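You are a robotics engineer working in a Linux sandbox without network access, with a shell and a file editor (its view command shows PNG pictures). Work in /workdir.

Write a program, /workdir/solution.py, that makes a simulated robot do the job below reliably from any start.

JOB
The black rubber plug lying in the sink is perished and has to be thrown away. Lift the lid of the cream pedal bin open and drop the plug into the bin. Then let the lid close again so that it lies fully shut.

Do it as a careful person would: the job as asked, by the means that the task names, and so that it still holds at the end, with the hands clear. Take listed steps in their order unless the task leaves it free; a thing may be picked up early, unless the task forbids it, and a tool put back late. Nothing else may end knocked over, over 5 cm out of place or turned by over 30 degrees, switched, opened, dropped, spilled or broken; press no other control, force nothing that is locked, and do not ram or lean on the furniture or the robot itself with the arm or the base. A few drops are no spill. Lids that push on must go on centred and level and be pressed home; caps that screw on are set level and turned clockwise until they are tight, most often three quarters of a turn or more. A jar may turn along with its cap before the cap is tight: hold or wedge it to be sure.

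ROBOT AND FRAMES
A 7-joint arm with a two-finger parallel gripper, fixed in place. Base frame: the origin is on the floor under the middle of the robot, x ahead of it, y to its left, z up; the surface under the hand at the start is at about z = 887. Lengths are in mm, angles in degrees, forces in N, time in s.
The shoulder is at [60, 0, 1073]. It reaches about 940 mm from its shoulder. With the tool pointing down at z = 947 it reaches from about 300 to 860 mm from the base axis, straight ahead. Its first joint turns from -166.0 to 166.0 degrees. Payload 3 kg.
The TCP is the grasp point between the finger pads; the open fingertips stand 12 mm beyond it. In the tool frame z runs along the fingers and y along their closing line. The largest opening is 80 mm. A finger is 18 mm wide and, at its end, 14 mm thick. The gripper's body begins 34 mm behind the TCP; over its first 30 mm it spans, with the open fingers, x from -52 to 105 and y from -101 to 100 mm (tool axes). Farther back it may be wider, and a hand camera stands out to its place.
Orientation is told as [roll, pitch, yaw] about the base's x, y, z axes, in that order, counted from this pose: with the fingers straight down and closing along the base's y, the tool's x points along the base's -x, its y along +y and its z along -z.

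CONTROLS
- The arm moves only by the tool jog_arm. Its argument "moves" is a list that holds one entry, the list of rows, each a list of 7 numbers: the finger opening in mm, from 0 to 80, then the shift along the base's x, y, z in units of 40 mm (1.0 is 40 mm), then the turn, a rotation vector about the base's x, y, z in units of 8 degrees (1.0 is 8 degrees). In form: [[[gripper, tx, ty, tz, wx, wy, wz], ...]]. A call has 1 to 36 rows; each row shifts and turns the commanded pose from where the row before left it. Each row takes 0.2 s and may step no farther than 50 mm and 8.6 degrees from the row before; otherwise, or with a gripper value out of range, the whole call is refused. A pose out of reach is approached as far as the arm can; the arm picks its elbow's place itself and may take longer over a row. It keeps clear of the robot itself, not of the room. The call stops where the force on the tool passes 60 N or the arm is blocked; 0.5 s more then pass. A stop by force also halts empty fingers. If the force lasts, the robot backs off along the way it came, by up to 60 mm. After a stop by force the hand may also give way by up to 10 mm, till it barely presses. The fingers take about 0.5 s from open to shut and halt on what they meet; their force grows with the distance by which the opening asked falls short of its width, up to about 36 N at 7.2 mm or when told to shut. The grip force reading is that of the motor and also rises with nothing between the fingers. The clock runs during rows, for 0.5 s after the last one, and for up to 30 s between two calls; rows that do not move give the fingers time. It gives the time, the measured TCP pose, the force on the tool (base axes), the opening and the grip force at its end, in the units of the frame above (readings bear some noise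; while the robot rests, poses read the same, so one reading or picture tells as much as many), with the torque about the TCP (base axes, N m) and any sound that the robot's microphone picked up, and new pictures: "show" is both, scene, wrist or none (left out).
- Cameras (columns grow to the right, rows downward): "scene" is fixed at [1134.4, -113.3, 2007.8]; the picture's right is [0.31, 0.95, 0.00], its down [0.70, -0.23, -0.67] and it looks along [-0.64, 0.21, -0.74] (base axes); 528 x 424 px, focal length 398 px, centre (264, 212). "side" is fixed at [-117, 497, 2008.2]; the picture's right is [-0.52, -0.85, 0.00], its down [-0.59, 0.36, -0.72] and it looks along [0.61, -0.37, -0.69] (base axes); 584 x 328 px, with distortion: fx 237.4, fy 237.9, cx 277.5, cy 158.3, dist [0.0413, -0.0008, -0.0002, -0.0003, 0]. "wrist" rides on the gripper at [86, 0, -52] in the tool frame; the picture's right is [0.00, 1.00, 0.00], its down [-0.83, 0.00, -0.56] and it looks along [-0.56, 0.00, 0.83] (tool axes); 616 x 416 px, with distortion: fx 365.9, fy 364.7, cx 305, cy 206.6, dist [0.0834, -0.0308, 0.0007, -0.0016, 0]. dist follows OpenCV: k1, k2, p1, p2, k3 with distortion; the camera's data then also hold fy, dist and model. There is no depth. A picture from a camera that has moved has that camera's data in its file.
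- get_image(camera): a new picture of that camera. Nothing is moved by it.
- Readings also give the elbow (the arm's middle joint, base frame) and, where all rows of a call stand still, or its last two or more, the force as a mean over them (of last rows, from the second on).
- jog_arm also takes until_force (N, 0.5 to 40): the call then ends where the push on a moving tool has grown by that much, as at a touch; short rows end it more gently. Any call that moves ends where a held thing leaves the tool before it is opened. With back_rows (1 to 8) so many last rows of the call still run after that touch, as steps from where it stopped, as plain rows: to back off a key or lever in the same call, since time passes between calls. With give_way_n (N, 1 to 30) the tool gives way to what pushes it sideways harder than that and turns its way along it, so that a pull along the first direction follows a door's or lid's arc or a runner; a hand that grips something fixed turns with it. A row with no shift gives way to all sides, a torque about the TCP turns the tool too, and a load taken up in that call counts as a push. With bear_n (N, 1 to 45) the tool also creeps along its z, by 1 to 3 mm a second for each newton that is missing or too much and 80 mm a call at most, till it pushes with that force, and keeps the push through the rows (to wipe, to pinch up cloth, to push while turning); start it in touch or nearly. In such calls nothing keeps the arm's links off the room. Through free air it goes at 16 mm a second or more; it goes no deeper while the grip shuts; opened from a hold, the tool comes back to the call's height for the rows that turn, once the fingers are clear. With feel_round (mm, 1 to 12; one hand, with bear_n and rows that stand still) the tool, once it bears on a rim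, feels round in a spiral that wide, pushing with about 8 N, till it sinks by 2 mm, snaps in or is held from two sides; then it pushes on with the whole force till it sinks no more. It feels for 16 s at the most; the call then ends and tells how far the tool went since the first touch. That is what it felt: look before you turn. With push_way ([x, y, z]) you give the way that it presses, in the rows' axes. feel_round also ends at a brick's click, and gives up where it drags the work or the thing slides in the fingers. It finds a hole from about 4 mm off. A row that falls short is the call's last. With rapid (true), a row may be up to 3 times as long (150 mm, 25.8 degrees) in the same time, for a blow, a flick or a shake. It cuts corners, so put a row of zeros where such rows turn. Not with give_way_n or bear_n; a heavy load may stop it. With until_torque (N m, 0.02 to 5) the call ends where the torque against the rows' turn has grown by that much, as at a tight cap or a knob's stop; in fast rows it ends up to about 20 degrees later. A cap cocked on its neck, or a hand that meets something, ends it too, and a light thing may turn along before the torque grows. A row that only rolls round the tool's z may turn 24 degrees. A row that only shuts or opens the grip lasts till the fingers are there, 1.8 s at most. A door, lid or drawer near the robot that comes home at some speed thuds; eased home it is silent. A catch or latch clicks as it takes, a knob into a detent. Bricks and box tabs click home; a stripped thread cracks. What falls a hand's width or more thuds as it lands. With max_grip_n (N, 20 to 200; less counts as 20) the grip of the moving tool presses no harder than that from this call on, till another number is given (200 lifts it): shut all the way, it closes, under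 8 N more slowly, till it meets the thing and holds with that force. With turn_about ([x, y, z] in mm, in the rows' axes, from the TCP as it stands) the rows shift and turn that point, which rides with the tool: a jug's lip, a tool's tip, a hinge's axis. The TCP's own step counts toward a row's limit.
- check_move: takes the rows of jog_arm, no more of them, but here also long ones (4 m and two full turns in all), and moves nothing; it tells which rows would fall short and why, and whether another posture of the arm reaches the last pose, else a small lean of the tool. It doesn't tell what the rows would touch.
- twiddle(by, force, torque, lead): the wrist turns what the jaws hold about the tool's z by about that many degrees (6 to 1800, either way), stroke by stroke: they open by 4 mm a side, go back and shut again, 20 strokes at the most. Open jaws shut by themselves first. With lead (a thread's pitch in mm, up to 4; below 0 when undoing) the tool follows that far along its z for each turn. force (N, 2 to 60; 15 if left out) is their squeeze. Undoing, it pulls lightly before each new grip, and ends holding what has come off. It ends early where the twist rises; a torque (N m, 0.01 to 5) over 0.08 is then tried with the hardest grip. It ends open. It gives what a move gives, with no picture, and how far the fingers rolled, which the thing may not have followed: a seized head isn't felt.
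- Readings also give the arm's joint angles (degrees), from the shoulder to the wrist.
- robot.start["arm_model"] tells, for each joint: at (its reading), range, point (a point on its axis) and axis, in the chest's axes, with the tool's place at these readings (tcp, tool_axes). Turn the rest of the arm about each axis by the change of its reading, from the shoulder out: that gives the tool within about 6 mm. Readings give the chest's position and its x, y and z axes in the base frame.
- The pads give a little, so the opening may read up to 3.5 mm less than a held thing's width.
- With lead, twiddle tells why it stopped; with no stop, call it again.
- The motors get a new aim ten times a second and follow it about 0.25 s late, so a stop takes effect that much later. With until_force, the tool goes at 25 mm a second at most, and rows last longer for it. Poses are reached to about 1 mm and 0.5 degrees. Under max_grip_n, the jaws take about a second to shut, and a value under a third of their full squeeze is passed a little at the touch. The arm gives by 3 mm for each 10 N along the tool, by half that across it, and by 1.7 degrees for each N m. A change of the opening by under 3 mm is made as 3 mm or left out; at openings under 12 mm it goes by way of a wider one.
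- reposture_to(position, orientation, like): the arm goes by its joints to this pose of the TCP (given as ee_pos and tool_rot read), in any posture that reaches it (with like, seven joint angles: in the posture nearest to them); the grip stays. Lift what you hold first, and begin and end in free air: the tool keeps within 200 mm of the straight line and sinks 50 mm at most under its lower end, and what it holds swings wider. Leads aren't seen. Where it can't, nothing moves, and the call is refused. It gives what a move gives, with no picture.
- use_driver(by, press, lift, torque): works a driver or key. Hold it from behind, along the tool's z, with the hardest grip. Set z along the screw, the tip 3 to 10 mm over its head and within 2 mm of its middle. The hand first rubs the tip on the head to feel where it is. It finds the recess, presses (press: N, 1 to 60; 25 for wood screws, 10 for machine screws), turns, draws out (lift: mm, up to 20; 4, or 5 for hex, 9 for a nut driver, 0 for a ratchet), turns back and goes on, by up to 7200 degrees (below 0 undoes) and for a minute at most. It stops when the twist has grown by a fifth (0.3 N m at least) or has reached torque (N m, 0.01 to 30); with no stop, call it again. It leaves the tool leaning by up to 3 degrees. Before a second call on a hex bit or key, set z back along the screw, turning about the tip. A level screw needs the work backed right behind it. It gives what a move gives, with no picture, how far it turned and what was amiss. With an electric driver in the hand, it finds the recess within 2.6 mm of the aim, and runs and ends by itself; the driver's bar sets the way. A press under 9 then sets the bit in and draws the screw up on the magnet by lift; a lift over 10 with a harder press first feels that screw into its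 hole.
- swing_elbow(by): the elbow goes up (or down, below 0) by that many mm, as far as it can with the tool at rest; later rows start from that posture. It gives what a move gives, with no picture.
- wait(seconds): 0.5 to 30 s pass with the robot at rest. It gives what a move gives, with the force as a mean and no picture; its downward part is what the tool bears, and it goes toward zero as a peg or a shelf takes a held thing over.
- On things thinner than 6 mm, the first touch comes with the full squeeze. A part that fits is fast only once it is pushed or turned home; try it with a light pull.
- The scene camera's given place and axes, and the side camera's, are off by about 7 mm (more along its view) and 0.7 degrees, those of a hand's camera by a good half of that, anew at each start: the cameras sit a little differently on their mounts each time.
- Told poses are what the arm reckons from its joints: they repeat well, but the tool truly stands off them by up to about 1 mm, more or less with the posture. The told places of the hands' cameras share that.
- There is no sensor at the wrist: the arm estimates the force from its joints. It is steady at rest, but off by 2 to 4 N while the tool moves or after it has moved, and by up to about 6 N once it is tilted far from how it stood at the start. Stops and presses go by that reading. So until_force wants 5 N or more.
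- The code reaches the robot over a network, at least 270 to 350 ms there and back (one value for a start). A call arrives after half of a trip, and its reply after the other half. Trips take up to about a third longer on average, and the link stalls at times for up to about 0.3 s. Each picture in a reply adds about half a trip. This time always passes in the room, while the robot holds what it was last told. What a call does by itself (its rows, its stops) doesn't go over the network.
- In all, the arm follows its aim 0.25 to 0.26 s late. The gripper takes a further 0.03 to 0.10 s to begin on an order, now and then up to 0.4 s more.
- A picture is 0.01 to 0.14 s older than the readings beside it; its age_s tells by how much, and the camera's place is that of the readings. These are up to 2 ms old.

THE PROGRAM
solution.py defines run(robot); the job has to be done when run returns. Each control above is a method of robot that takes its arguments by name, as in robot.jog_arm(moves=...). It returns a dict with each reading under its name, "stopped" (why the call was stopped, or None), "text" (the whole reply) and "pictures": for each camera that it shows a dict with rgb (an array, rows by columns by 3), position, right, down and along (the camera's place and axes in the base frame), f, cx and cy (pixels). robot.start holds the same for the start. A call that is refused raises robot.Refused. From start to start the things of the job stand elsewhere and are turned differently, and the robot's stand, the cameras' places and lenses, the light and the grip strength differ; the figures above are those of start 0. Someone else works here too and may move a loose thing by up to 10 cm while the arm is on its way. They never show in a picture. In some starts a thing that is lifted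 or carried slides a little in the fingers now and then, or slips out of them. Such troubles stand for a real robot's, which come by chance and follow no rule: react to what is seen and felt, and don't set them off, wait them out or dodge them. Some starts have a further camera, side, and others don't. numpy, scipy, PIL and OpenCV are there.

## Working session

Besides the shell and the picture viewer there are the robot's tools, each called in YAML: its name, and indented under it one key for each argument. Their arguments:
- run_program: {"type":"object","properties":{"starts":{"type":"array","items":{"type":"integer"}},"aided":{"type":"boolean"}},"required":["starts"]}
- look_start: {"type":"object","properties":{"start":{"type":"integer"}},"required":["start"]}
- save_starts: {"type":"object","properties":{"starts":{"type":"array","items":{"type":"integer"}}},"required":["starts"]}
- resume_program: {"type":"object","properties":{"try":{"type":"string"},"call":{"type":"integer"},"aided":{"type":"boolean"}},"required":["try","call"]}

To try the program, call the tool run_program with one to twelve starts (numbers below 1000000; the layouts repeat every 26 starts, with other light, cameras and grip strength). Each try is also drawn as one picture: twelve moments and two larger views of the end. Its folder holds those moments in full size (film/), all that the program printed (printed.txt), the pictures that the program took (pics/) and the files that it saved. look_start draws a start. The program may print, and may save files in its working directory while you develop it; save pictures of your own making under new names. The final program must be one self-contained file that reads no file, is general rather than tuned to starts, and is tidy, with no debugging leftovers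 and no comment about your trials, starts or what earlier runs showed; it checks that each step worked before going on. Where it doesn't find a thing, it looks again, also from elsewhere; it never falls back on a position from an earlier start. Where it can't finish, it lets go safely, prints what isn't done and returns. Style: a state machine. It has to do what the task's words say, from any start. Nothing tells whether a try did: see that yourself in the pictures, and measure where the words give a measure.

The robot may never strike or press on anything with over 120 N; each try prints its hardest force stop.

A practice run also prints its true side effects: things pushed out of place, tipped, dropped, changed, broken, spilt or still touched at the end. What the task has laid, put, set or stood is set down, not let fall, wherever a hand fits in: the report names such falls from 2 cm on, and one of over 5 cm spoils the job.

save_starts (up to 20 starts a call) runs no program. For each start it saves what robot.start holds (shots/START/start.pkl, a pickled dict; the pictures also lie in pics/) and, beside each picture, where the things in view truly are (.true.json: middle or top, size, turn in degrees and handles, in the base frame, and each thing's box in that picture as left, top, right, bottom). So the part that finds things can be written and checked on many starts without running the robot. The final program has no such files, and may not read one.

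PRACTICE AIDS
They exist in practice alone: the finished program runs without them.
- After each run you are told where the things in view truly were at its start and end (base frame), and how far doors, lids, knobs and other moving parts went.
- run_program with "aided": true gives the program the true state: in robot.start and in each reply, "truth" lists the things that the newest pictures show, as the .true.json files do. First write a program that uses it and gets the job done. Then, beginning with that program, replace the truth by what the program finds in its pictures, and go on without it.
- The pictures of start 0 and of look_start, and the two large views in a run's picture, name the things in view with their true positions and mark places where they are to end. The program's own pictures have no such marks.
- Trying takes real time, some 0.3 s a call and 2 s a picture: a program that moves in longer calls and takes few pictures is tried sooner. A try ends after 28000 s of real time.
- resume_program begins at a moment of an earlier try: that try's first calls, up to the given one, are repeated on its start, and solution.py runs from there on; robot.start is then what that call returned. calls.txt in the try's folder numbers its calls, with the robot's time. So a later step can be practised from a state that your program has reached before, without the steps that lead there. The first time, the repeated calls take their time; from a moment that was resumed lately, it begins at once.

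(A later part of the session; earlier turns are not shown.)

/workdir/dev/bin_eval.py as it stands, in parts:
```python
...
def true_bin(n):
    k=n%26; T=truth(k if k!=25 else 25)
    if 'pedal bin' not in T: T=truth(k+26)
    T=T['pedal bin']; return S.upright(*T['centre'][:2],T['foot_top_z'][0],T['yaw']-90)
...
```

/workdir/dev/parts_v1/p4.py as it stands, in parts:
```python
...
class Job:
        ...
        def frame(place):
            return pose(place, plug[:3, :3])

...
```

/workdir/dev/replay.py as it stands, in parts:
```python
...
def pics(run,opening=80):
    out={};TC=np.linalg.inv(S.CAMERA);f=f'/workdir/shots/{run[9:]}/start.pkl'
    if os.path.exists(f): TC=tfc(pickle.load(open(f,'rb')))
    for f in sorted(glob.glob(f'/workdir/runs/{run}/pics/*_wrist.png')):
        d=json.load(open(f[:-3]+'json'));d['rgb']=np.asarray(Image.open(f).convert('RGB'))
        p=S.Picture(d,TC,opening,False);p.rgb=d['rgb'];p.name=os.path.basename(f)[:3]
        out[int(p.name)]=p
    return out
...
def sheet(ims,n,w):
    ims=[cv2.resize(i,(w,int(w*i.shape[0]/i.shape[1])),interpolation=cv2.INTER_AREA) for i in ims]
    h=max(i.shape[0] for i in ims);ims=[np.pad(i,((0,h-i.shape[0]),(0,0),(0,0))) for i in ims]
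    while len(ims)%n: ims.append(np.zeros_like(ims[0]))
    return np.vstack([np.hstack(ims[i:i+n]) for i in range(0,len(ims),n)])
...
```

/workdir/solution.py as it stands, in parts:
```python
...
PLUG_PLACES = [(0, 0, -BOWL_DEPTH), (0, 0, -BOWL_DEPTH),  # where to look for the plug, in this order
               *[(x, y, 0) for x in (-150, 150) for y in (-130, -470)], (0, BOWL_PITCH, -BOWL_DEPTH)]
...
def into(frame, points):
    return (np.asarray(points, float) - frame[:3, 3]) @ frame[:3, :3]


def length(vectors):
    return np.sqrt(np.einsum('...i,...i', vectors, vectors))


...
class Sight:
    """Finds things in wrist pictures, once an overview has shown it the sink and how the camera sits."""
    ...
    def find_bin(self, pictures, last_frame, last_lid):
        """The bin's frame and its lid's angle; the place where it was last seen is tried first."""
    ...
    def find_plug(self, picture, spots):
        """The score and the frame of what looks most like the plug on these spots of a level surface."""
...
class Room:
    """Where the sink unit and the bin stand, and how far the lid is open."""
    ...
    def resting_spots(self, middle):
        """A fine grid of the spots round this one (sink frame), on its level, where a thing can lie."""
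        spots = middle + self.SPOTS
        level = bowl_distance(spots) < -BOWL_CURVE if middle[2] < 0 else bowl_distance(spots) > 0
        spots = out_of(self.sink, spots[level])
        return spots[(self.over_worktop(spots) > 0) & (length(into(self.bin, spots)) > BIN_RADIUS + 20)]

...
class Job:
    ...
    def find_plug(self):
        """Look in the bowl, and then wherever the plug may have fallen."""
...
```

run_program:
  starts: [66493,149044,741507,715144,121643,412688,157161,941556,725965,103318,966103,213560]

```text
start 66493: the program ran to its end; ended at 191 s after 93 calls; force stops 0; side effects: none; picture: runs/024_start66493/film.png
truly, at the start (base frame, mm): pedal bin lid middle [432.0, -368.0, 1241.0], turned to -0.0 degrees (shut 0.0, open 94.0); sink plug middle [743.0, -196.0, 652.0], turned -160.0 degrees; pedal bin middle [433.0, -367.0, 1050.0], turned -14.0 degrees
truly, at the end (base frame, mm): pedal bin lid middle [432.0, -368.0, 1241.0], turned to -0.0 degrees (shut 0.0, open 94.0); sink plug middle [435.0, -383.0, 916.0], turned 165.0 degrees; pedal bin middle [433.0, -367.0, 1050.0], turned -14.0 degrees
truly, parts that move: pedal bin lid turns from 0 (shut) to 94 (open) degrees: -0 at the start, -0 to 85.1 on the way, -0 at the end; pedal turns from 0 (shut) to 6 (open) degrees: -0 at the start, -0 to -0 on the way, -0 at the end; extractor switch turns from -10 (shut) to 10 (open) degrees: -10 at the start, -10 to -10 on the way, -10 at the end; water heat dial turns from 0 (shut) to 210 (open) degrees: 70 at the start, 70 to 70 on the way, 70 at the end; water heater switch turns from -10 (shut) to 10 (open) degrees: 10 at the start, 10 to 10 on the way, 10 at the end; mixer spout turns from -45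 (shut) to 45 (open) degrees: 19 at the start, 19 to 19 on the way, 19 at the end; mixer lever turns from 0 (shut) to 28 (open) degrees: -0 at the start, -0 to -0 on the way, -0 at the end; mixer head turns from -60 (shut) to 60 (open) degrees: -60 at the start, -60 to -60 on the way, -60 at the end
Done: the plug lies in the bin and the lid is shut.

start 149044: the program ran to its end; ended at 181 s after 86 calls; force stops 0; side effects: none; picture: runs/024_start149044/film.png
truly, at the start (base frame, mm): pedal bin lid middle [191.0, -621.0, 1240.0], turned to -0.0 degrees (shut 0.0, open 94.0); sink plug middle [435.0, -284.0, 652.0], turned -172.0 degrees; pedal bin middle [192.0, -621.0, 1050.0], turned -132.0 degrees; water heater switch middle [802.0, -216.0, 1652.0], turned to 10.0 degrees (shut -10.0, open 10.0)
truly, at the end (base frame, mm): pedal bin lid middle [191.0, -621.0, 1240.0], turned to -0.0 degrees (shut 0.0, open 94.0); sink plug middle [184.0, -639.0, 916.0], turned 152.0 degrees; pedal bin middle [192.0, -621.0, 1050.0], turned -132.0 degrees
truly, parts that move: pedal bin lid turns from 0 (shut) to 94 (open) degrees: -0 at the start, -0 to 85.7 on the way, -0 at the end; water heater switch turns from -10 (shut) to 10 (open) degrees: 10 at the start, 10 to 10 on the way, 10 at the end; pedal turns from 0 (shut) to 6 (open) degrees: -0 at the start, -0 to -0 on the way, -0 at the end; extractor switch turns from -10 (shut) to 10 (open) degrees: -10 at the start, -10 to -10 on the way, -10 at the end; mixer spout turns from -45 (shut) to 45 (open) degrees: 19 at the start, 19 to 19 on the way, 19 at the end; mixer head turns from -60 (shut) to 60 (open) degrees: -60 at the start, -60 to -60 on the way, -60 at the end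; mixer lever turns from 0 (shut) to 28 (open) degrees: -0 at the start, -0 to -0 on the way, -0 at the end; water heat dial turns from 0 (shut) to 210 (open) degrees: 70 at the start, 70 to 70 on the way, 70 at the end
Done: the plug lies in the bin and the lid is shut.

start 741507: the program ran to its end; ended at 163 s after 78 calls; force stops 0; side effects: none; picture: runs/024_start741507/film.png
truly, at the start (base frame, mm): pedal bin lid middle [570.0, -22.0, 1246.0], turned to -0.0 degrees (shut 0.0, open 94.0); sink plug middle [629.0, 337.0, 658.0], turned -61.0 degrees; pedal bin middle [570.0, -23.0, 1056.0], turned -176.0 degrees; extractor switch middle [885.0, -92.0, 1459.0], turned to -10.0 degrees (shut -10.0, open 10.0); pedal middle [560.0, 127.0, 922.0], turned to -0.0 degrees (shut 0.0, open 6.0)
truly, at the end (base frame, mm): pedal bin lid middle [570.0, -22.0, 1246.0], turned to -0.0 degrees (shut 0.0, open 94.0); pedal bin middle [570.0, -23.0, 1056.0], turned -176.0 degrees
truly, parts that move: pedal bin lid turns from 0 (shut) to 94 (open) degrees: -0 at the start, -0 to 85.4 on the way, -0 at the end; extractor switch turns from -10 (shut) to 10 (open) degrees: -10 at the start, -10 to -10 on the way, -10 at the end; pedal turns from 0 (shut) to 6 (open) degrees: -0 at the start, -0 to -0 on the way, -0 at the end; mixer spout turns from -45 (shut) to 45 (open) degrees: 19 at the start, 19 to 19 on the way, 19 at the end
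Done: the plug lies in the bin and the lid is shut.

start 715144: the program ran to its end; ended at 169 s after 83 calls; force stops 0; side effects: none; picture: runs/024_start715144/film.png
truly, at the start (base frame, mm): pedal bin lid middle [570.0, 78.0, 1240.0], turned to -0.0 degrees (shut 0.0, open 94.0); sink plug middle [571.0, 465.0, 652.0], turned -14.0 degrees; pedal bin middle [571.0, 78.0, 1050.0], turned -90.0 degrees
truly, at the end (base frame, mm): pedal bin lid middle [570.0, 78.0, 1240.0], turned to -0.0 degrees (shut 0.0, open 94.0); sink plug middle [572.0, 77.0, 916.0], turned -56.0 degrees; pedal bin middle [571.0, 78.0, 1050.0], turned -90.0 degrees
truly, parts that move: pedal bin lid turns from 0 (shut) to 94 (open) degrees: -0 at the start, -0 to 85.4 on the way, -0 at the end; pedal turns from 0 (shut) to 6 (open) degrees: -0 at the start, -0 to -0 on the way, -0 at the end; extractor switch turns from -10 (shut) to 10 (open) degrees: -10 at the start, -10 to -10 on the way, -10 at the end; mixer spout turns from -45 (shut) to 45 (open) degrees: 19 at the start, 19 to 19 on the way, 19 at the end; mixer head turns from -60 (shut) to 60 (open) degrees: -60 at the start, -60 to -60 on the way, -60 at the end; mixer lever turns from 0 (shut) to 28 (open) degrees: -0 at the start, -0 to -0 on the way, -0 at the end; water heat dial turns from 0 (shut) to 210 (open) degrees: 70 at the start, 70 to 70 on the way, 70 at the end; water heater switch turns from -10 (shut) to 10 (open) degrees: 10 at the start, 10 to 10 on the way, 10 at the end
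Done: the plug lies in the bin and the lid is shut.

start 121643: the program ran to its end; ended at 170 s after 85 calls; force stops 0; side effects: none; picture: runs/024_start121643/film.png
truly, at the start (base frame, mm): pedal bin lid middle [697.0, -29.0, 1248.0], turned to -0.0 degrees (shut 0.0, open 94.0); sink plug middle [532.0, 419.0, 659.0], turned -8.0 degrees; pedal bin middle [698.0, -30.0, 1057.0], turned -140.0 degrees; pedal middle [602.0, 86.0, 924.0], turned to -0.0 degrees (shut 0.0, open 6.0)
truly, at the end (base frame, mm): pedal bin lid middle [697.0, -29.0, 1248.0], turned to -0.0 degrees (shut 0.0, open 94.0); sink plug middle [687.0, -52.0, 923.0], turned -48.0 degrees; pedal bin middle [698.0, -30.0, 1057.0], turned -140.0 degrees
truly, parts that move: pedal bin lid turns from 0 (shut) to 94 (open) degrees: -0 at the start, -0 to 85.5 on the way, -0 at the end; pedal turns from 0 (shut) to 6 (open) degrees: -0 at the start, -0 to -0 on the way, -0 at the end; extractor switch turns from -10 (shut) to 10 (open) degrees: -10 at the start, -10 to -10 on the way, -10 at the end; water heat dial turns from 0 (shut) to 210 (open) degrees: 70 at the start, 70 to 70 on the way, 70 at the end; mixer spout turns from -45 (shut) to 45 (open) degrees: 19 at the start, 19 to 19 on the way, 19 at the end; mixer lever turns from 0 (shut) to 28 (open) degrees: -0 at the start, -0 to -0 on the way, -0 at the end; mixer head turns from -60 (shut) to 60 (open) degrees: -60 at the start, -60 to -60 on the way, -60 at the end
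Done: the plug lies in the bin and the lid is shut.

start 412688: the program ran to its end; ended at 191 s after 92 calls; force stops 0; side effects: none; picture: runs/024_start412688/film.png
truly, at the start (base frame, mm): pedal bin lid middle [598.0, -147.0, 1257.0], turned to -0.0 degrees (shut 0.0, open 94.0); sink plug middle [422.0, 385.0, 669.0], turned 150.0 degrees; pedal bin middle [598.0, -146.0, 1067.0], turned 1.0 degrees; extractor switch middle [799.0, -301.0, 1470.0], turned to -10.0 degrees (shut -10.0, open 10.0); pedal middle [601.0, -296.0, 933.0], turned to -0.0 degrees (shut 0.0, open 6.0)
truly, at the end (base frame, mm): pedal bin lid middle [598.0, -147.0, 1257.0], turned to -0.0 degrees (shut 0.0, open 94.0); sink plug middle [591.0, -147.0, 933.0], turned 93.0 degrees; pedal bin middle [598.0, -146.0, 1067.0], turned 1.0 degrees
truly, parts that move: pedal bin lid turns from 0 (shut) to 94 (open) degrees: -0 at the start, -0 to 85.5 on the way, -0 at the end; extractor switch turns from -10 (shut) to 10 (open) degrees: -10 at the start, -10 to -10 on the way, -10 at the end; pedal turns from 0 (shut) to 6 (open) degrees: -0 at the start, -0 to -0 on the way, -0 at the end; water heat dial turns from 0 (shut) to 210 (open) degrees: 70 at the start, 70 to 70 on the way, 70 at the end; gas cock turns from 0 (shut) to 90 (open) degrees: 90 at the start, 90 to 90 on the way, 90 at the end; mixer spout turns from -45 (shut) to 45 (open) degrees: 19 at the start, 19 to 19 on the way, 19 at the end; mixer lever turns from 0 (shut) to 28 (open) degrees: -0 at the start, -0 to -0 on the way, -0 at the end; mixer head turns from -60 (shut) to 60 (open) degrees: -60 at the start, -60 to -60 on the way, -60 at the end
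Done: the plug lies in the bin and the lid is shut.

start 157161: the program ran to its end; ended at 167 s after 81 calls; force stops 0; side effects: none; picture: runs/024_start157161/film.png
truly, at the start (base frame, mm): pedal bin lid middle [581.0, 39.0, 1249.0], turned to -0.0 degrees (shut 0.0, open 94.0); sink plug middle [693.0, 405.0, 660.0], turned 126.0 degrees; pedal bin middle [582.0, 39.0, 1058.0], turned -108.0 degrees; pedal middle [439.0, 85.0, 925.0], turned to -0.0 degrees (shut 0.0, open 6.0)
truly, at the end (base frame, mm): pedal bin lid middle [581.0, 39.0, 1249.0], turned to -0.0 degrees (shut 0.0, open 94.0); pedal bin middle [582.0, 39.0, 1058.0], turned -108.0 degrees
truly, parts that move: pedal bin lid turns from 0 (shut) to 94 (open) degrees: -0 at the start, -0 to 85.5 on the way, -0 at the end; pedal turns from 0 (shut) to 6 (open) degrees: -0 at the start, -0 to -0 on the way, -0 at the end; extractor switch turns from -10 (shut) to 10 (open) degrees: -10 at the start, -10 to -10 on the way, -10 at the end; mixer spout turns from -45 (shut) to 45 (open) degrees: 19 at the start, 19 to 19 on the way, 19 at the end; mixer head turns from -60 (shut) to 60 (open) degrees: -60 at the start, -60 to -60 on the way, -60 at the end; mixer lever turns from 0 (shut) to 28 (open) degrees: -0 at the start, -0 to -0 on the way, -0 at the end; gas cock turns from 0 (shut) to 90 (open) degrees: 90 at the start, 90 to 90 on the way, 90 at the end; water heat dial turns from 0 (shut) to 210 (open) degrees: 70 at the start, 70 to 70 on the way, 70 at the end
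Done: the plug lies in the bin and the lid is shut.

start 941556: the program ran to its end; ended at 181 s after 89 calls; force stops 0; side effects: none; picture: runs/024_start941556/film.png
truly, at the start (base frame, mm): pedal bin lid middle [632.0, -19.0, 1246.0], turned to -0.0 degrees (shut 0.0, open 94.0); sink plug middle [652.0, 408.0, 658.0], turned 29.0 degrees; pedal bin middle [631.0, -20.0, 1056.0], turned 158.0 degrees; extractor switch middle [848.0, -100.0, 1459.0], turned to -10.0 degrees (shut -10.0, open 10.0); pedal middle [686.0, 120.0, 922.0], turned to -0.0 degrees (shut 0.0, open 6.0)
truly, at the end (base frame, mm): pedal bin lid middle [632.0, -19.0, 1246.0], turned to -0.0 degrees (shut 0.0, open 94.0); sink plug middle [629.0, -16.0, 922.0], turned 15.0 degrees; pedal bin middle [631.0, -20.0, 1056.0], turned 158.0 degrees
truly, parts that move: pedal bin lid turns from 0 (shut) to 94 (open) degrees: -0 at the start, -0 to 85.4 on the way, -0 at the end; extractor switch turns from -10 (shut) to 10 (open) degrees: -10 at the start, -10 to -10 on the way, -10 at the end; pedal turns from 0 (shut) to 6 (open) degrees: -0 at the start, -0 to -0 on the way, -0 at the end; water heat dial turns from 0 (shut) to 210 (open) degrees: 70 at the start, 70 to 70 on the way, 70 at the end; mixer spout turns from -45 (shut) to 45 (open) degrees: 19 at the start, 19 to 19 on the way, 19 at the end; mixer lever turns from 0 (shut) to 28 (open) degrees: -0 at the start, -0 to -0 on the way, -0 at the end
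Done: the plug lies in the bin and the lid is shut.

start 725965: the program ran to its end; ended at 207 s after 99 calls; force stops 0; side effects: none; picture: runs/024_start725965/film.png
truly, at the start (base frame, mm): pedal bin lid middle [542.0, -414.0, 1257.0], turned to -0.0 degrees (shut 0.0, open 94.0); sink plug middle [730.0, 24.0, 668.0], turned 164.0 degrees; pedal bin middle [543.0, -414.0, 1066.0], turned -106.0 degrees
truly, at the end (base frame, mm): pedal bin lid middle [542.0, -414.0, 1257.0], turned to -0.0 degrees (shut 0.0, open 94.0); sink plug middle [546.0, -409.0, 932.0], turned 146.0 degrees; pedal bin middle [543.0, -414.0, 1066.0], turned -106.0 degrees
truly, parts that move: pedal bin lid turns from 0 (shut) to 94 (open) degrees: -0 at the start, -0 to 85.7 on the way, -0 at the end; extractor switch turns from -10 (shut) to 10 (open) degrees: -10 at the start, -10 to -10 on the way, -10 at the end; pedal turns from 0 (shut) to 6 (open) degrees: -0 at the start, -0 to -0 on the way, -0 at the end; mixer spout turns from -45 (shut) to 45 (open) degrees: 19 at the start, 19 to 19 on the way, 19 at the end; mixer head turns from -60 (shut) to 60 (open) degrees: -60 at the start, -60 to -60 on the way, -60 at the end; mixer lever turns from 0 (shut) to 28 (open) degrees: -0 at the start, -0 to -0 on the way, -0 at the end
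PICK_PLUG: the plug isn't where it was seen
Done: the plug lies in the bin and the lid is shut.

start 103318: the program ran to its end; ended at 175 s after 90 calls; force stops 0; side effects: none; picture: runs/024_start103318/film.png
truly, at the start (base frame, mm): pedal bin lid middle [519.0, 154.0, 1259.0], turned to -0.0 degrees (shut 0.0, open 94.0); sink plug middle [325.0, 538.0, 670.0], turned -100.0 degrees; pedal bin middle [518.0, 153.0, 1068.0], turned 135.0 degrees
truly, at the end (base frame, mm): pedal bin lid middle [519.0, 154.0, 1259.0], turned to -0.0 degrees (shut 0.0, open 94.0); sink plug middle [529.0, 160.0, 934.0], turned -138.0 degrees; pedal bin middle [518.0, 153.0, 1068.0], turned 135.0 degrees
truly, parts that move: pedal bin lid turns from 0 (shut) to 94 (open) degrees: -0 at the start, -0 to 85.5 on the way, -0 at the end; water heat dial turns from 0 (shut) to 210 (open) degrees: 70 at the start, 70 to 70 on the way, 70 at the end; water heater switch turns from -10 (shut) to 10 (open) degrees: 10 at the start, 10 to 10 on the way, 10 at the end; pedal turns from 0 (shut) to 6 (open) degrees: -0 at the start, -0 to -0 on the way, -0 at the end; mixer spout turns from -45 (shut) to 45 (open) degrees: 19 at the start, 19 to 19 on the way, 19 at the end; mixer lever turns from 0 (shut) to 28 (open) degrees: -0 at the start, -0 to -0 on the way, -0 at the end; mixer head turns from -60 (shut) to 60 (open) degrees: -60 at the start, -60 to -60 on the way, -60 at the end
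Done: the plug lies in the bin and the lid is shut.

start 966103: the program ran to its end; ended at 185 s after 90 calls; force stops 0; side effects: none; picture: runs/024_start966103/film.png
truly, at the start (base frame, mm): pedal bin lid middle [503.0, -482.0, 1250.0], turned to -0.0 degrees (shut 0.0, open 94.0); sink plug middle [727.0, 78.0, 661.0], turned 80.0 degrees; pedal bin middle [504.0, -482.0, 1059.0], turned -109.0 degrees
truly, at the end (base frame, mm): pedal bin lid middle [503.0, -482.0, 1250.0], turned to -0.0 degrees (shut 0.0, open 94.0); sink plug middle [492.0, -509.0, 925.0], turned 40.0 degrees; pedal bin middle [504.0, -482.0, 1059.0], turned -109.0 degrees
truly, parts that move: pedal bin lid turns from 0 (shut) to 94 (open) degrees: -0 at the start, -0 to 85.7 on the way, -0 at the end; extractor switch turns from -10 (shut) to 10 (open) degrees: -10 at the start, -10 to -10 on the way, -10 at the end; pedal turns from 0 (shut) to 6 (open) degrees: -0 at the start, -0 to -0 on the way, -0 at the end; water heat dial turns from 0 (shut) to 210 (open) degrees: 70 at the start, 70 to 70 on the way, 70 at the end; mixer spout turns from -45 (shut) to 45 (open) degrees: 19 at the start, 19 to 19 on the way, 19 at the end; mixer head turns from -60 (shut) to 60 (open) degrees: -60 at the start, -60 to -60 on the way, -60 at the end; mixer lever turns from 0 (shut) to 28 (open) degrees: -0 at the start, -0 to -0 on the way, -0 at the end
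Done: the plug lies in the bin and the lid is shut.

start 213560: the program ran to its end; ended at 168 s after 80 calls; force stops 0; side effects: none; picture: runs/024_start213560/film.png
truly, at the start (base frame, mm): pedal bin lid middle [572.0, 65.0, 1243.0], turned to -0.0 degrees (shut 0.0, open 94.0); sink plug middle [568.0, 373.0, 655.0], turned -19.0 degrees; pedal bin middle [573.0, 64.0, 1052.0], turned -135.0 degrees; pedal middle [467.0, 170.0, 918.0], turned to -0.0 degrees (shut 0.0, open 6.0)
truly, at the end (base frame, mm): pedal bin lid middle [572.0, 65.0, 1243.0], turned to -0.0 degrees (shut 0.0, open 94.0); sink plug middle [582.0, 69.0, 918.0], turned -40.0 degrees; pedal bin middle [573.0, 64.0, 1052.0], turned -135.0 degrees
truly, parts that move: pedal bin lid turns from 0 (shut) to 94 (open) degrees: -0 at the start, -0 to 85.3 on the way, -0 at the end; pedal turns from 0 (shut) to 6 (open) degrees: -0 at the start, -0 to -0 on the way, -0 at the end; extractor switch turns from -10 (shut) to 10 (open) degrees: -10 at the start, -10 to -10 on the way, -10 at the end; mixer spout turns from -45 (shut) to 45 (open) degrees: 19 at the start, 19 to 19 on the way, 19 at the end
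Done: the plug lies in the bin and the lid is shut.
```

run_program:
  starts: [383003,108028,985971,678496,87075,379290,81955,951110,229507,496060,716775,248386]

```text
start 383003: the program ran to its end; ended at 168 s after 87 calls; force stops 0; side effects: none; picture: runs/025_start383003/film.png
truly, at the start (base frame, mm): pedal bin lid middle [398.0, -315.0, 1253.0], turned to -0.0 degrees (shut 0.0, open 94.0); sink plug middle [429.0, 141.0, 664.0], turned 146.0 degrees; pedal bin middle [399.0, -316.0, 1062.0], turned -104.0 degrees; gas cock middle [785.0, 268.0, 1525.0], turned to 90.0 degrees (shut 0.0, open 90.0); mixer lever middle [783.0, 275.0, 1086.0], turned to -0.0 degrees (shut 0.0, open 28.0); mixer head middle [792.0, 262.0, 1060.0], turned to -60.0 degrees (shut -60.0, open 60.0); mixer spout middle [693.0, 217.0, 957.0], turned to 19.0 degrees (shut -45.0, open 45.0)
truly, at the end (base frame, mm): pedal bin lid middle [398.0, -315.0, 1253.0], turned to -0.0 degrees (shut 0.0, open 94.0); sink plug middle [378.0, -349.0, 928.0], turned 103.0 degrees; pedal bin middle [399.0, -316.0, 1062.0], turned -104.0 degrees
truly, parts that move: pedal bin lid turns from 0 (shut) to 94 (open) degrees: -0 at the start, -0 to 85.6 on the way, -0 at the end; gas cock turns from 0 (shut) to 90 (open) degrees: 90 at the start, 90 to 90 on the way, 90 at the end; mixer lever turns from 0 (shut) to 28 (open) degrees: -0 at the start, -0 to -0 on the way, -0 at the end; mixer head turns from -60 (shut) to 60 (open) degrees: -60 at the start, -60 to -60 on the way, -60 at the end; mixer spout turns from -45 (shut) to 45 (open) degrees: 19 at the start, 19 to 19 on the way, 19 at the end; pedal turns from 0 (shut) to 6 (open) degrees: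 -0 at the start, -0 to -0 on the way, -0 at the end; extractor switch turns from -10 (shut) to 10 (open) degrees: -10 at the start, -10 to -10 on the way, -10 at the end
Done: the plug lies in the bin and the lid is shut.

start 108028: the program ran to its end; ended at 196 s after 96 calls; force stops 0; side effects: none; picture: runs/025_start108028/film.png
truly, at the start (base frame, mm): pedal bin lid middle [611.0, 132.0, 1252.0], turned to -0.0 degrees (shut 0.0, open 94.0); sink plug middle [456.0, 439.0, 663.0], turned -118.0 degrees; pedal bin middle [610.0, 133.0, 1061.0], turned 29.0 degrees; extractor switch middle [856.0, -22.0, 1465.0], turned to -10.0 degrees (shut -10.0, open 10.0); pedal middle [683.0, 2.0, 928.0], turned to -0.0 degrees (shut 0.0, open 6.0)
truly, at the end (base frame, mm): pedal bin lid middle [611.0, 132.0, 1252.0], turned to -0.0 degrees (shut 0.0, open 94.0); sink plug middle [612.0, 134.0, 927.0], turned 144.0 degrees; pedal bin middle [610.0, 133.0, 1061.0], turned 29.0 degrees
truly, parts that move: pedal bin lid turns from 0 (shut) to 94 (open) degrees: -0 at the start, -0 to 85.6 on the way, -0 at the end; extractor switch turns from -10 (shut) to 10 (open) degrees: -10 at the start, -10 to -10 on the way, -10 at the end; pedal turns from 0 (shut) to 6 (open) degrees: -0 at the start, -0 to -0 on the way, -0 at the end; water heat dial turns from 0 (shut) to 210 (open) degrees: 70 at the start, 70 to 70 on the way, 70 at the end; water heater switch turns from -10 (shut) to 10 (open) degrees: 10 at the start, 10 to 10 on the way, 10 at the end; mixer spout turns from -45 (shut) to 45 (open) degrees: 19 at the start, 19 to 19 on the way, 19 at the end; mixer lever turns from 0 (shut) to 28 (open) degrees: -0 at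 the start, -0 to -0 on the way, -0 at the end; mixer head turns from -60 (shut) to 60 (open) degrees: -60 at the start, -60 to -60 on the way, -60 at the end
PICK_PLUG: the plug isn't where it was seen
Done: the plug lies in the bin and the lid is shut.

start 985971: the program ran to its end; ended at 69 s after 34 calls; force stops 0; side effects: none; picture: runs/025_start985971/film.png
truly, at the start (base frame, mm): pedal bin lid middle [886.0, -102.0, 1139.0], turned to -0.0 degrees (shut 0.0, open 94.0); sink plug middle [441.0, 539.0, 665.0], turned 130.0 degrees; pedal bin middle [710.0, -80.0, 1070.0], turned 11.0 degrees
truly, at the end (base frame, mm): pedal bin lid middle [886.0, -102.0, 1139.0], turned to -0.0 degrees (shut 0.0, open 94.0); pedal bin middle [710.0, -80.0, 1070.0], turned 11.0 degrees
truly, parts that move: pedal bin lid turns from 0 (shut) to 94 (open) degrees: -0 at the start, -0 to -0 on the way, -0 at the end
SURVEY: no bin is seen standing by the sink
SURVEY: no bin is seen standing by the sink
SURVEY: no bin is seen standing by the sink
Not done: the plug has not been seen in the bin; the lid has not been seen to lie shut.

start 678496: the program ran to its end; ended at 176 s after 84 calls; force stops 0; side effects: none; picture: runs/025_start678496/film.png
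truly, at the start (base frame, mm): pedal bin lid middle [669.0, 101.0, 1250.0], turned to -0.0 degrees (shut 0.0, open 94.0); sink plug middle [467.0, 497.0, 661.0], turned 59.0 degrees; pedal bin middle [668.0, 100.0, 1059.0], turned 178.0 degrees
truly, at the end (base frame, mm): pedal bin lid middle [669.0, 101.0, 1250.0], turned to -0.0 degrees (shut 0.0, open 94.0); sink plug middle [662.0, 107.0, 925.0], turned 24.0 degrees; pedal bin middle [668.0, 100.0, 1059.0], turned 178.0 degrees
truly, parts that move: pedal bin lid turns from 0 (shut) to 94 (open) degrees: -0 at the start, -0 to 85.4 on the way, -0 at the end; pedal turns from 0 (shut) to 6 (open) degrees: -0 at the start, -0 to -0 on the way, -0 at the end; extractor switch turns from -10 (shut) to 10 (open) degrees: -10 at the start, -10 to -10 on the way, -10 at the end; water heat dial turns from 0 (shut) to 210 (open) degrees: 70 at the start, 70 to 70 on the way, 70 at the end; mixer spout turns from -45 (shut) to 45 (open) degrees: 19 at the start, 19 to 19 on the way, 19 at the end; mixer lever turns from 0 (shut) to 28 (open) degrees: -0 at the start, -0 to -0 on the way, -0 at the end; mixer head turns from -60 (shut) to 60 (open) degrees: -60 at the start, -60 to -60 on the way, -60 at the end; gas cock turns from 0 (shut) to 90 (open) degrees: 90 at the start, 90 to 90 on the way, 90 at the end
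Done: the plug lies in the bin and the lid is shut.

start 87075: the program ran to its end; ended at 179 s after 85 calls; force stops 0; side effects: none; picture: runs/025_start87075/film.png
truly, at the start (base frame, mm): pedal bin lid middle [603.0, 369.0, 1258.0], turned to -0.0 degrees (shut 0.0, open 94.0); sink plug middle [134.0, 732.0, 670.0], turned 157.0 degrees; pedal bin middle [604.0, 369.0, 1068.0], turned -97.0 degrees
truly, at the end (base frame, mm): pedal bin lid middle [603.0, 369.0, 1258.0], turned to -0.0 degrees (shut 0.0, open 94.0); sink plug middle [603.0, 367.0, 934.0], turned 101.0 degrees; pedal bin middle [604.0, 369.0, 1068.0], turned -97.0 degrees
truly, parts that move: pedal bin lid turns from 0 (shut) to 94 (open) degrees: -0 at the start, -0 to 85.8 on the way, -0 at the end; pedal turns from 0 (shut) to 6 (open) degrees: -0 at the start, -0 to -0 on the way, -0 at the end; extractor switch turns from -10 (shut) to 10 (open) degrees: -10 at the start, -10 to -10 on the way, -10 at the end; mixer spout turns from -45 (shut) to 45 (open) degrees: 19 at the start, 19 to 19 on the way, 19 at the end; mixer lever turns from 0 (shut) to 28 (open) degrees: -0 at the start, -0 to -0 on the way, -0 at the end; mixer head turns from -60 (shut) to 60 (open) degrees: -60 at the start, -60 to -60 on the way, -60 at the end
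Done: the plug lies in the bin and the lid is shut.

start 379290: the program ran to its end; ended at 188 s after 93 calls; force stops 0; side effects: none; picture: runs/025_start379290/film.png
truly, at the start (base frame, mm): pedal bin lid middle [439.0, 350.0, 1251.0], turned to -0.0 degrees (shut 0.0, open 94.0); sink plug middle [81.0, 602.0, 662.0], turned -41.0 degrees; pedal bin middle [440.0, 350.0, 1060.0], turned -49.0 degrees
truly, at the end (base frame, mm): pedal bin lid middle [439.0, 350.0, 1251.0], turned to -0.0 degrees (shut 0.0, open 94.0); sink plug middle [474.0, 360.0, 926.0], turned -33.0 degrees; pedal bin middle [440.0, 350.0, 1060.0], turned -49.0 degrees
truly, parts that move: pedal bin lid turns from 0 (shut) to 94 (open) degrees: -0 at the start, -0 to 85.5 on the way, -0 at the end; pedal turns from 0 (shut) to 6 (open) degrees: -0 at the start, -0 to -0 on the way, -0 at the end; extractor switch turns from -10 (shut) to 10 (open) degrees: -10 at the start, -10 to -10 on the way, -10 at the end; mixer spout turns from -45 (shut) to 45 (open) degrees: 19 at the start, 19 to 19 on the way, 19 at the end; mixer head turns from -60 (shut) to 60 (open) degrees: -60 at the start, -60 to -60 on the way, -60 at the end; mixer lever turns from 0 (shut) to 28 (open) degrees: -0 at the start, -0 to -0 on the way, -0 at the end
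Done: the plug lies in the bin and the lid is shut.

start 81955: the program ran to its end; ended at 196 s after 98 calls; force stops 0; side effects: none; picture: runs/025_start81955/film.png
truly, at the start (base frame, mm): pedal bin lid middle [666.0, 64.0, 1252.0], turned to -0.0 degrees (shut 0.0, open 94.0); sink plug middle [654.0, 558.0, 664.0], turned 141.0 degrees; pedal bin middle [667.0, 64.0, 1062.0], turned -109.0 degrees; extractor switch middle [867.0, -140.0, 1465.0], turned to -10.0 degrees (shut -10.0, open 10.0); pedal middle [525.0, 112.0, 928.0], turned to -0.0 degrees (shut 0.0, open 6.0)
truly, at the end (base frame, mm): pedal bin lid middle [666.0, 64.0, 1252.0], turned to -0.0 degrees (shut 0.0, open 94.0); sink plug middle [668.0, 60.0, 928.0], turned 127.0 degrees; pedal bin middle [667.0, 64.0, 1062.0], turned -109.0 degrees
truly, parts that move: pedal bin lid turns from 0 (shut) to 94 (open) degrees: -0 at the start, -0 to 85.7 on the way, -0 at the end; extractor switch turns from -10 (shut) to 10 (open) degrees: -10 at the start, -10 to -10 on the way, -10 at the end; pedal turns from 0 (shut) to 6 (open) degrees: -0 at the start, -0 to -0 on the way, -0 at the end; mixer spout turns from -45 (shut) to 45 (open) degrees: 19 at the start, 19 to 19 on the way, 19 at the end; mixer head turns from -60 (shut) to 60 (open) degrees: -60 at the start, -60 to -60 on the way, -60 at the end; mixer lever turns from 0 (shut) to 28 (open) degrees: -0 at the start, -0 to -0 on the way, -0 at the end; water heat dial turns from 0 (shut) to 210 (open) degrees: 70 at the start, 70 to 70 on the way, 70 at the end
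PICK_PLUG: the plug isn't where it was seen
Done: the plug lies in the bin and the lid is shut.

start 951110: the program ran to its end; ended at 163 s after 80 calls; force stops 0; side effects: none; picture: runs/025_start951110/film.png
truly, at the start (base frame, mm): pedal bin lid middle [557.0, -7.0, 1243.0], turned to -0.0 degrees (shut 0.0, open 94.0); sink plug middle [544.0, 593.0, 654.0], turned -55.0 degrees; pedal bin middle [558.0, -8.0, 1052.0], turned -148.0 degrees; pedal middle [478.0, 118.0, 919.0], turned to -0.0 degrees (shut 0.0, open 6.0); extractor switch middle [864.0, -110.0, 1455.0], turned to -10.0 degrees (shut -10.0, open 10.0)
truly, at the end (base frame, mm): pedal bin lid middle [557.0, -7.0, 1243.0], turned to -0.0 degrees (shut 0.0, open 94.0); sink plug middle [560.0, -3.0, 918.0], turned -136.0 degrees; pedal bin middle [558.0, -8.0, 1052.0], turned -148.0 degrees
truly, parts that move: pedal bin lid turns from 0 (shut) to 94 (open) degrees: -0 at the start, -0 to 85 on the way, -0 at the end; pedal turns from 0 (shut) to 6 (open) degrees: -0 at the start, -0 to -0 on the way, -0 at the end; extractor switch turns from -10 (shut) to 10 (open) degrees: -10 at the start, -10 to -10 on the way, -10 at the end; mixer spout turns from -45 (shut) to 45 (open) degrees: 19 at the start, 19 to 19 on the way, 19 at the end; mixer lever turns from 0 (shut) to 28 (open) degrees: -0 at the start, -0 to -0 on the way, -0 at the end
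Done: the plug lies in the bin and the lid is shut.

start 229507: the program ran to its end; ended at 198 s after 94 calls; force stops 0; side effects: none; picture: runs/025_start229507/film.png
truly, at the start (base frame, mm): pedal bin lid middle [683.0, -126.0, 1246.0], turned to -0.0 degrees (shut 0.0, open 94.0); sink plug middle [547.0, 233.0, 657.0], turned -1.0 degrees; pedal bin middle [684.0, -126.0, 1055.0], turned -125.0 degrees; pedal middle [561.0, -40.0, 922.0], turned to -0.0 degrees (shut 0.0, open 6.0); extractor switch middle [853.0, -260.0, 1458.0], turned to -10.0 degrees (shut -10.0, open 10.0)
truly, at the end (base frame, mm): pedal bin lid middle [683.0, -126.0, 1246.0], turned to -0.0 degrees (shut 0.0, open 94.0); sink plug middle [672.0, -66.0, 921.0], turned -99.0 degrees; pedal bin middle [684.0, -126.0, 1055.0], turned -125.0 degrees
truly, parts that move: pedal bin lid turns from 0 (shut) to 94 (open) degrees: -0 at the start, -0 to 85.8 on the way, -0 at the end; pedal turns from 0 (shut) to 6 (open) degrees: -0 at the start, -0 to -0 on the way, -0 at the end; extractor switch turns from -10 (shut) to 10 (open) degrees: -10 at the start, -10 to -10 on the way, -10 at the end; mixer spout turns from -45 (shut) to 45 (open) degrees: 19 at the start, 19 to 19 on the way, 19 at the end; mixer lever turns from 0 (shut) to 28 (open) degrees: -0 at the start, -0 to -0 on the way, -0 at the end; mixer head turns from -60 (shut) to 60 (open) degrees: -60 at the start, -60 to -60 on the way, -60 at the end; water heat dial turns from 0 (shut) to 210 (open) degrees: 70 at the start, 70 to 70 on the way, 70 at the end
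PICK_PLUG: the plug isn't where it was seen
Done: the plug lies in the bin and the lid is shut.

start 496060: the program ran to its end; ended at 171 s after 84 calls; force stops 0; side effects: none; picture: runs/025_start496060/film.png
truly, at the start (base frame, mm): pedal bin lid middle [613.0, 35.0, 1256.0], turned to -0.0 degrees (shut 0.0, open 94.0); sink plug middle [442.0, 472.0, 667.0], turned -167.0 degrees; pedal bin middle [613.0, 34.0, 1065.0], turned -149.0 degrees; pedal middle [536.0, 163.0, 931.0], turned to -0.0 degrees (shut 0.0, open 6.0)
truly, at the end (base frame, mm): pedal bin lid middle [613.0, 35.0, 1256.0], turned to -0.0 degrees (shut 0.0, open 94.0); pedal bin middle [613.0, 34.0, 1065.0], turned -149.0 degrees
truly, parts that move: pedal bin lid turns from 0 (shut) to 94 (open) degrees: -0 at the start, -0 to 85.3 on the way, -0 at the end; pedal turns from 0 (shut) to 6 (open) degrees: -0 at the start, -0 to -0 on the way, -0 at the end; extractor switch turns from -10 (shut) to 10 (open) degrees: -10 at the start, -10 to -10 on the way, -10 at the end; mixer spout turns from -45 (shut) to 45 (open) degrees: 19 at the start, 19 to 19 on the way, 19 at the end; mixer lever turns from 0 (shut) to 28 (open) degrees: -0 at the start, -0 to -0 on the way, -0 at the end; mixer head turns from -60 (shut) to 60 (open) degrees: -60 at the start, -60 to -60 on the way, -60 at the end
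Done: the plug lies in the bin and the lid is shut.

start 716775: the program ran to its end; ended at 198 s after 97 calls; force stops 0; side effects: none; picture: runs/025_start716775/film.png
truly, at the start (base frame, mm): pedal bin lid middle [436.0, -429.0, 1253.0], turned to -0.0 degrees (shut 0.0, open 94.0); sink plug middle [690.0, -13.0, 665.0], turned -4.0 degrees; pedal bin middle [436.0, -430.0, 1063.0], turned -162.0 degrees
truly, at the end (base frame, mm): pedal bin lid middle [436.0, -429.0, 1253.0], turned to -0.0 degrees (shut 0.0, open 94.0); sink plug middle [432.0, -437.0, 929.0], turned -34.0 degrees; pedal bin middle [436.0, -430.0, 1063.0], turned -162.0 degrees
truly, parts that move: pedal bin lid turns from 0 (shut) to 94 (open) degrees: -0 at the start, -0 to 85.5 on the way, -0 at the end; pedal turns from 0 (shut) to 6 (open) degrees: -0 at the start, -0 to -0 on the way, -0 at the end; extractor switch turns from -10 (shut) to 10 (open) degrees: -10 at the start, -10 to -10 on the way, -10 at the end; mixer spout turns from -45 (shut) to 45 (open) degrees: 19 at the start, 19 to 19 on the way, 19 at the end; mixer head turns from -60 (shut) to 60 (open) degrees: -60 at the start, -60 to -60 on the way, -60 at the end; mixer lever turns from 0 (shut) to 28 (open) degrees: -0 at the start, -0 to -0 on the way, -0 at the end; water heat dial turns from 0 (shut) to 210 (open) degrees: 70 at the start, 70 to 70 on the way, 70 at the end
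Done: the plug lies in the bin and the lid is shut.

start 248386: the program ran to its end; ended at 182 s after 90 calls; force stops 0; side effects: none; picture: runs/025_start248386/film.png
truly, at the start (base frame, mm): pedal bin lid middle [567.0, -82.0, 1256.0], turned to -0.0 degrees (shut 0.0, open 94.0); sink plug middle [579.0, 367.0, 667.0], turned -31.0 degrees; pedal bin middle [567.0, -81.0, 1065.0], turned -47.0 degrees; extractor switch middle [878.0, -261.0, 1469.0], turned to -10.0 degrees (shut -10.0, open 10.0); pedal middle [458.0, -184.0, 932.0], turned to -0.0 degrees (shut 0.0, open 6.0)
truly, at the end (base frame, mm): pedal bin lid middle [567.0, -82.0, 1256.0], turned to -0.0 degrees (shut 0.0, open 94.0); sink plug middle [564.0, -86.0, 931.0], turned -46.0 degrees; pedal bin middle [567.0, -81.0, 1065.0], turned -47.0 degrees
truly, parts that move: pedal bin lid turns from 0 (shut) to 94 (open) degrees: -0 at the start, -0 to 85.3 on the way, -0 at the end; extractor switch turns from -10 (shut) to 10 (open) degrees: -10 at the start, -10 to -10 on the way, -10 at the end; pedal turns from 0 (shut) to 6 (open) degrees: -0 at the start, -0 to -0 on the way, -0 at the end; mixer spout turns from -45 (shut) to 45 (open) degrees: 19 at the start, 19 to 19 on the way, 19 at the end; mixer head turns from -60 (shut) to 60 (open) degrees: -60 at the start, -60 to -60 on the way, -60 at the end; mixer lever turns from 0 (shut) to 28 (open) degrees: -0 at the start, -0 to -0 on the way, -0 at the end; water heat dial turns from 0 (shut) to 210 (open) degrees: 70 at the start, 70 to 70 on the way, 70 at the end; water heater switch turns from -10 (shut) to 10 (open) degrees: 10 at the start, 10 to 10 on the way, 10 at the end
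Done: the plug lies in the bin and the lid is shut.
```

```bash
cd /workdir/dev && cat > t.py <<'E'
from bin_eval import *
def lab(im,t):
    im=np.ascontiguousarray(im);cv2.putText(im,t,(5,28),0,.9,(0,255,255),2);return im
ims=[lab(cv2.imread('/workdir/runs/025_start985971/pics/000_scene.png'),'985971 at 0 s')]
for r in ('024_start741507','024_start157161','025_start496060'):
    T=true_bin(int(r[9:]));P=list(pics(r).values())[10:]
    p=min([p for p in P if p.frame[2,2]<-.95],key=lambda p:S.length(S.into(T,p.frame[:3,3])[:2]))
    ims.append(lab(((p.rgb[:,:,::-1]/255)**.6*255).astype('uint8'),r[9:]+' '+p.name))
for r in ('024_start725965','025_start108028','025_start81955','025_start229507'):
    P=list(pics(r).values())[1:];s=S.Sight(P[:5]);fr,lid=s.find_bin(P[:5],None,0);room=S.Room(s.sink,fr,85)
    o=[]
    for p in P[10:14]:
        p.opening=46;sc,f=s.find_plug(p,room.resting_spots(np.array(S.PLUG_PLACES[0],float)))
        o.append(f"{p.name}: score {sc:.2f} at {f[:2,3]} tcp {p.tool[2,3]-f[2,3]:.0f} above")
    print(r,*o,sep='\n   ')
cv2.imwrite('final_check.jpg',sheet(ims,2,520))
E
OMP_NUM_THREADS=1 python t.py; cmp ../solution.py ../runs/025_start248386/solution.py && echo same; grep -n "open(\|pickle\|truth\|print(" ../solution.py
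```

```text
024_start725965
   052: score 0.94 at [730.7  24.7] tcp 386 above
   058: score 0.99 at [731.   23.9] tcp 177 above
   061: score 0.69 at [738.3  13.4] tcp 63 above
   065: score 0.94 at [741.4  10.2] tcp 389 above
025_start108028
   052: score 0.98 at [455.3 438.6] tcp 386 above
   059: score 0.97 at [456.7 438.8] tcp 176 above
   061: score 1.00 at [393.9 418.7] tcp 63 above
   065: score 0.98 at [392.8 419.2] tcp 390 above
025_start81955
   053: score 0.96 at [655.6 557.8] tcp 388 above
   059: score 0.45 at [752.  586.6] tcp 161 above
   061: score 0.35 at [588.4 615.7] tcp 58 above
   067: score 0.98 at [582.1 506. ] tcp 391 above
025_start229507
   052: score 1.00 at [547.6 232.3] tcp 390 above
   057: score 1.00 at [547.8 233.6] tcp 176 above
   060: score 0.50 at [507.4 273.5] tcp 63 above
   064: score 1.00 at [506.7 271.9] tcp 393 above
same
596:    def in_the_open(self, points):
608:        contrast = np.ma.array(contrast, mask=~self.in_the_open(centres + out * PLUG_RADIUS))
631:            return edges[self.in_the_open(out_of(frame, edges[:, :3]))]
1093:                print(f'{state.name}: {snag}')
1101:        print(f"Not done: {'; '.join(undone)}." if undone else 'Done: the plug lies in the bin and the lid is shut.')
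```

View /workdir/dev/final_check.jpg

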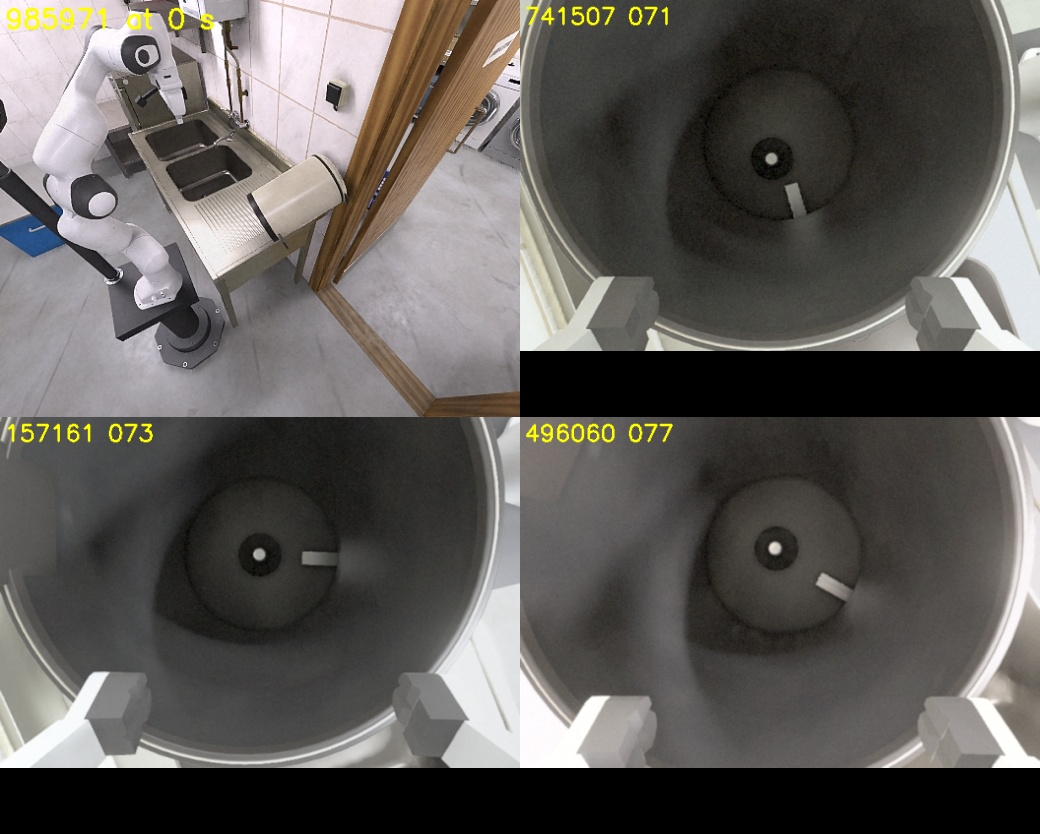

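run_program:
  starts: [923893,203304]

```text
start 923893: the program ran to its end; ended at 168 s after 83 calls; force stops 0; side effects: none; picture: runs/026_start923893/film.png
truly, at the start (base frame, mm): pedal bin lid middle [609.0, -368.0, 1245.0], turned to -0.0 degrees (shut 0.0, open 94.0); sink plug middle [725.0, -37.0, 657.0], turned -13.0 degrees; pedal bin middle [608.0, -368.0, 1055.0], turned 106.0 degrees
truly, at the end (base frame, mm): pedal bin lid middle [609.0, -368.0, 1245.0], turned to -0.0 degrees (shut 0.0, open 94.0); sink plug middle [616.0, -363.0, 921.0], turned -7.0 degrees; pedal bin middle [608.0, -368.0, 1055.0], turned 106.0 degrees
truly, parts that move: pedal bin lid turns from 0 (shut) to 94 (open) degrees: -0 at the start, -0 to 85.4 on the way, -0 at the end; extractor switch turns from -10 (shut) to 10 (open) degrees: -10 at the start, -10 to -10 on the way, -10 at the end; pedal turns from 0 (shut) to 6 (open) degrees: -0 at the start, -0 to -0 on the way, -0 at the end; water heat dial turns from 0 (shut) to 210 (open) degrees: 70 at the start, 70 to 70 on the way, 70 at the end; mixer spout turns from -45 (shut) to 45 (open) degrees: 19 at the start, 19 to 19 on the way, 19 at the end; mixer lever turns from 0 (shut) to 28 (open) degrees: -0 at the start, -0 to -0 on the way, -0 at the end; mixer head turns from -60 (shut) to 60 (open) degrees: -60 at the start, -60 to -60 on the way, -60 at the end; water heater switch turns from -10 (shut) to 10 (open) degrees: 10 at the start, 10 to 10 on the way, 10 at the end
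Done: the plug lies in the bin and the lid is shut.

start 203304: the program ran to its end; ended at 269 s after 125 calls; force stops 0; side effects: none; picture: runs/026_start203304/film.png
truly, at the start (base frame, mm): pedal bin lid middle [465.0, 206.0, 1258.0], turned to -0.0 degrees (shut 0.0, open 94.0); sink plug middle [101.0, 633.0, 670.0], turned -141.0 degrees; pedal bin middle [465.0, 205.0, 1068.0], turned -176.0 degrees
truly, at the end (base frame, mm): pedal bin lid middle [465.0, 206.0, 1258.0], turned to -0.0 degrees (shut 0.0, open 94.0); sink plug middle [495.0, 190.0, 934.0], turned 177.0 degrees; pedal bin middle [465.0, 205.0, 1068.0], turned -176.0 degrees
truly, parts that move: pedal bin lid turns from 0 (shut) to 94 (open) degrees: -0 at the start, -0 to 85.2 on the way, -0 at the end; pedal turns from 0 (shut) to 6 (open) degrees: -0 at the start, -0 to -0 on the way, -0 at the end; mixer spout turns from -45 (shut) to 45 (open) degrees: 19 at the start, 19 to 19 on the way, 19 at the end; mixer lever turns from 0 (shut) to 28 (open) degrees: -0 at the start, -0 to -0 on the way, -0 at the end; extractor switch turns from -10 (shut) to 10 (open) degrees: -10 at the start, -10 to -10 on the way, -10 at the end
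PICK_PLUG: the plug isn't where it was seen
PICK_PLUG: no posture of the arm reaches there
Done: the plug lies in the bin and the lid is shut.
```

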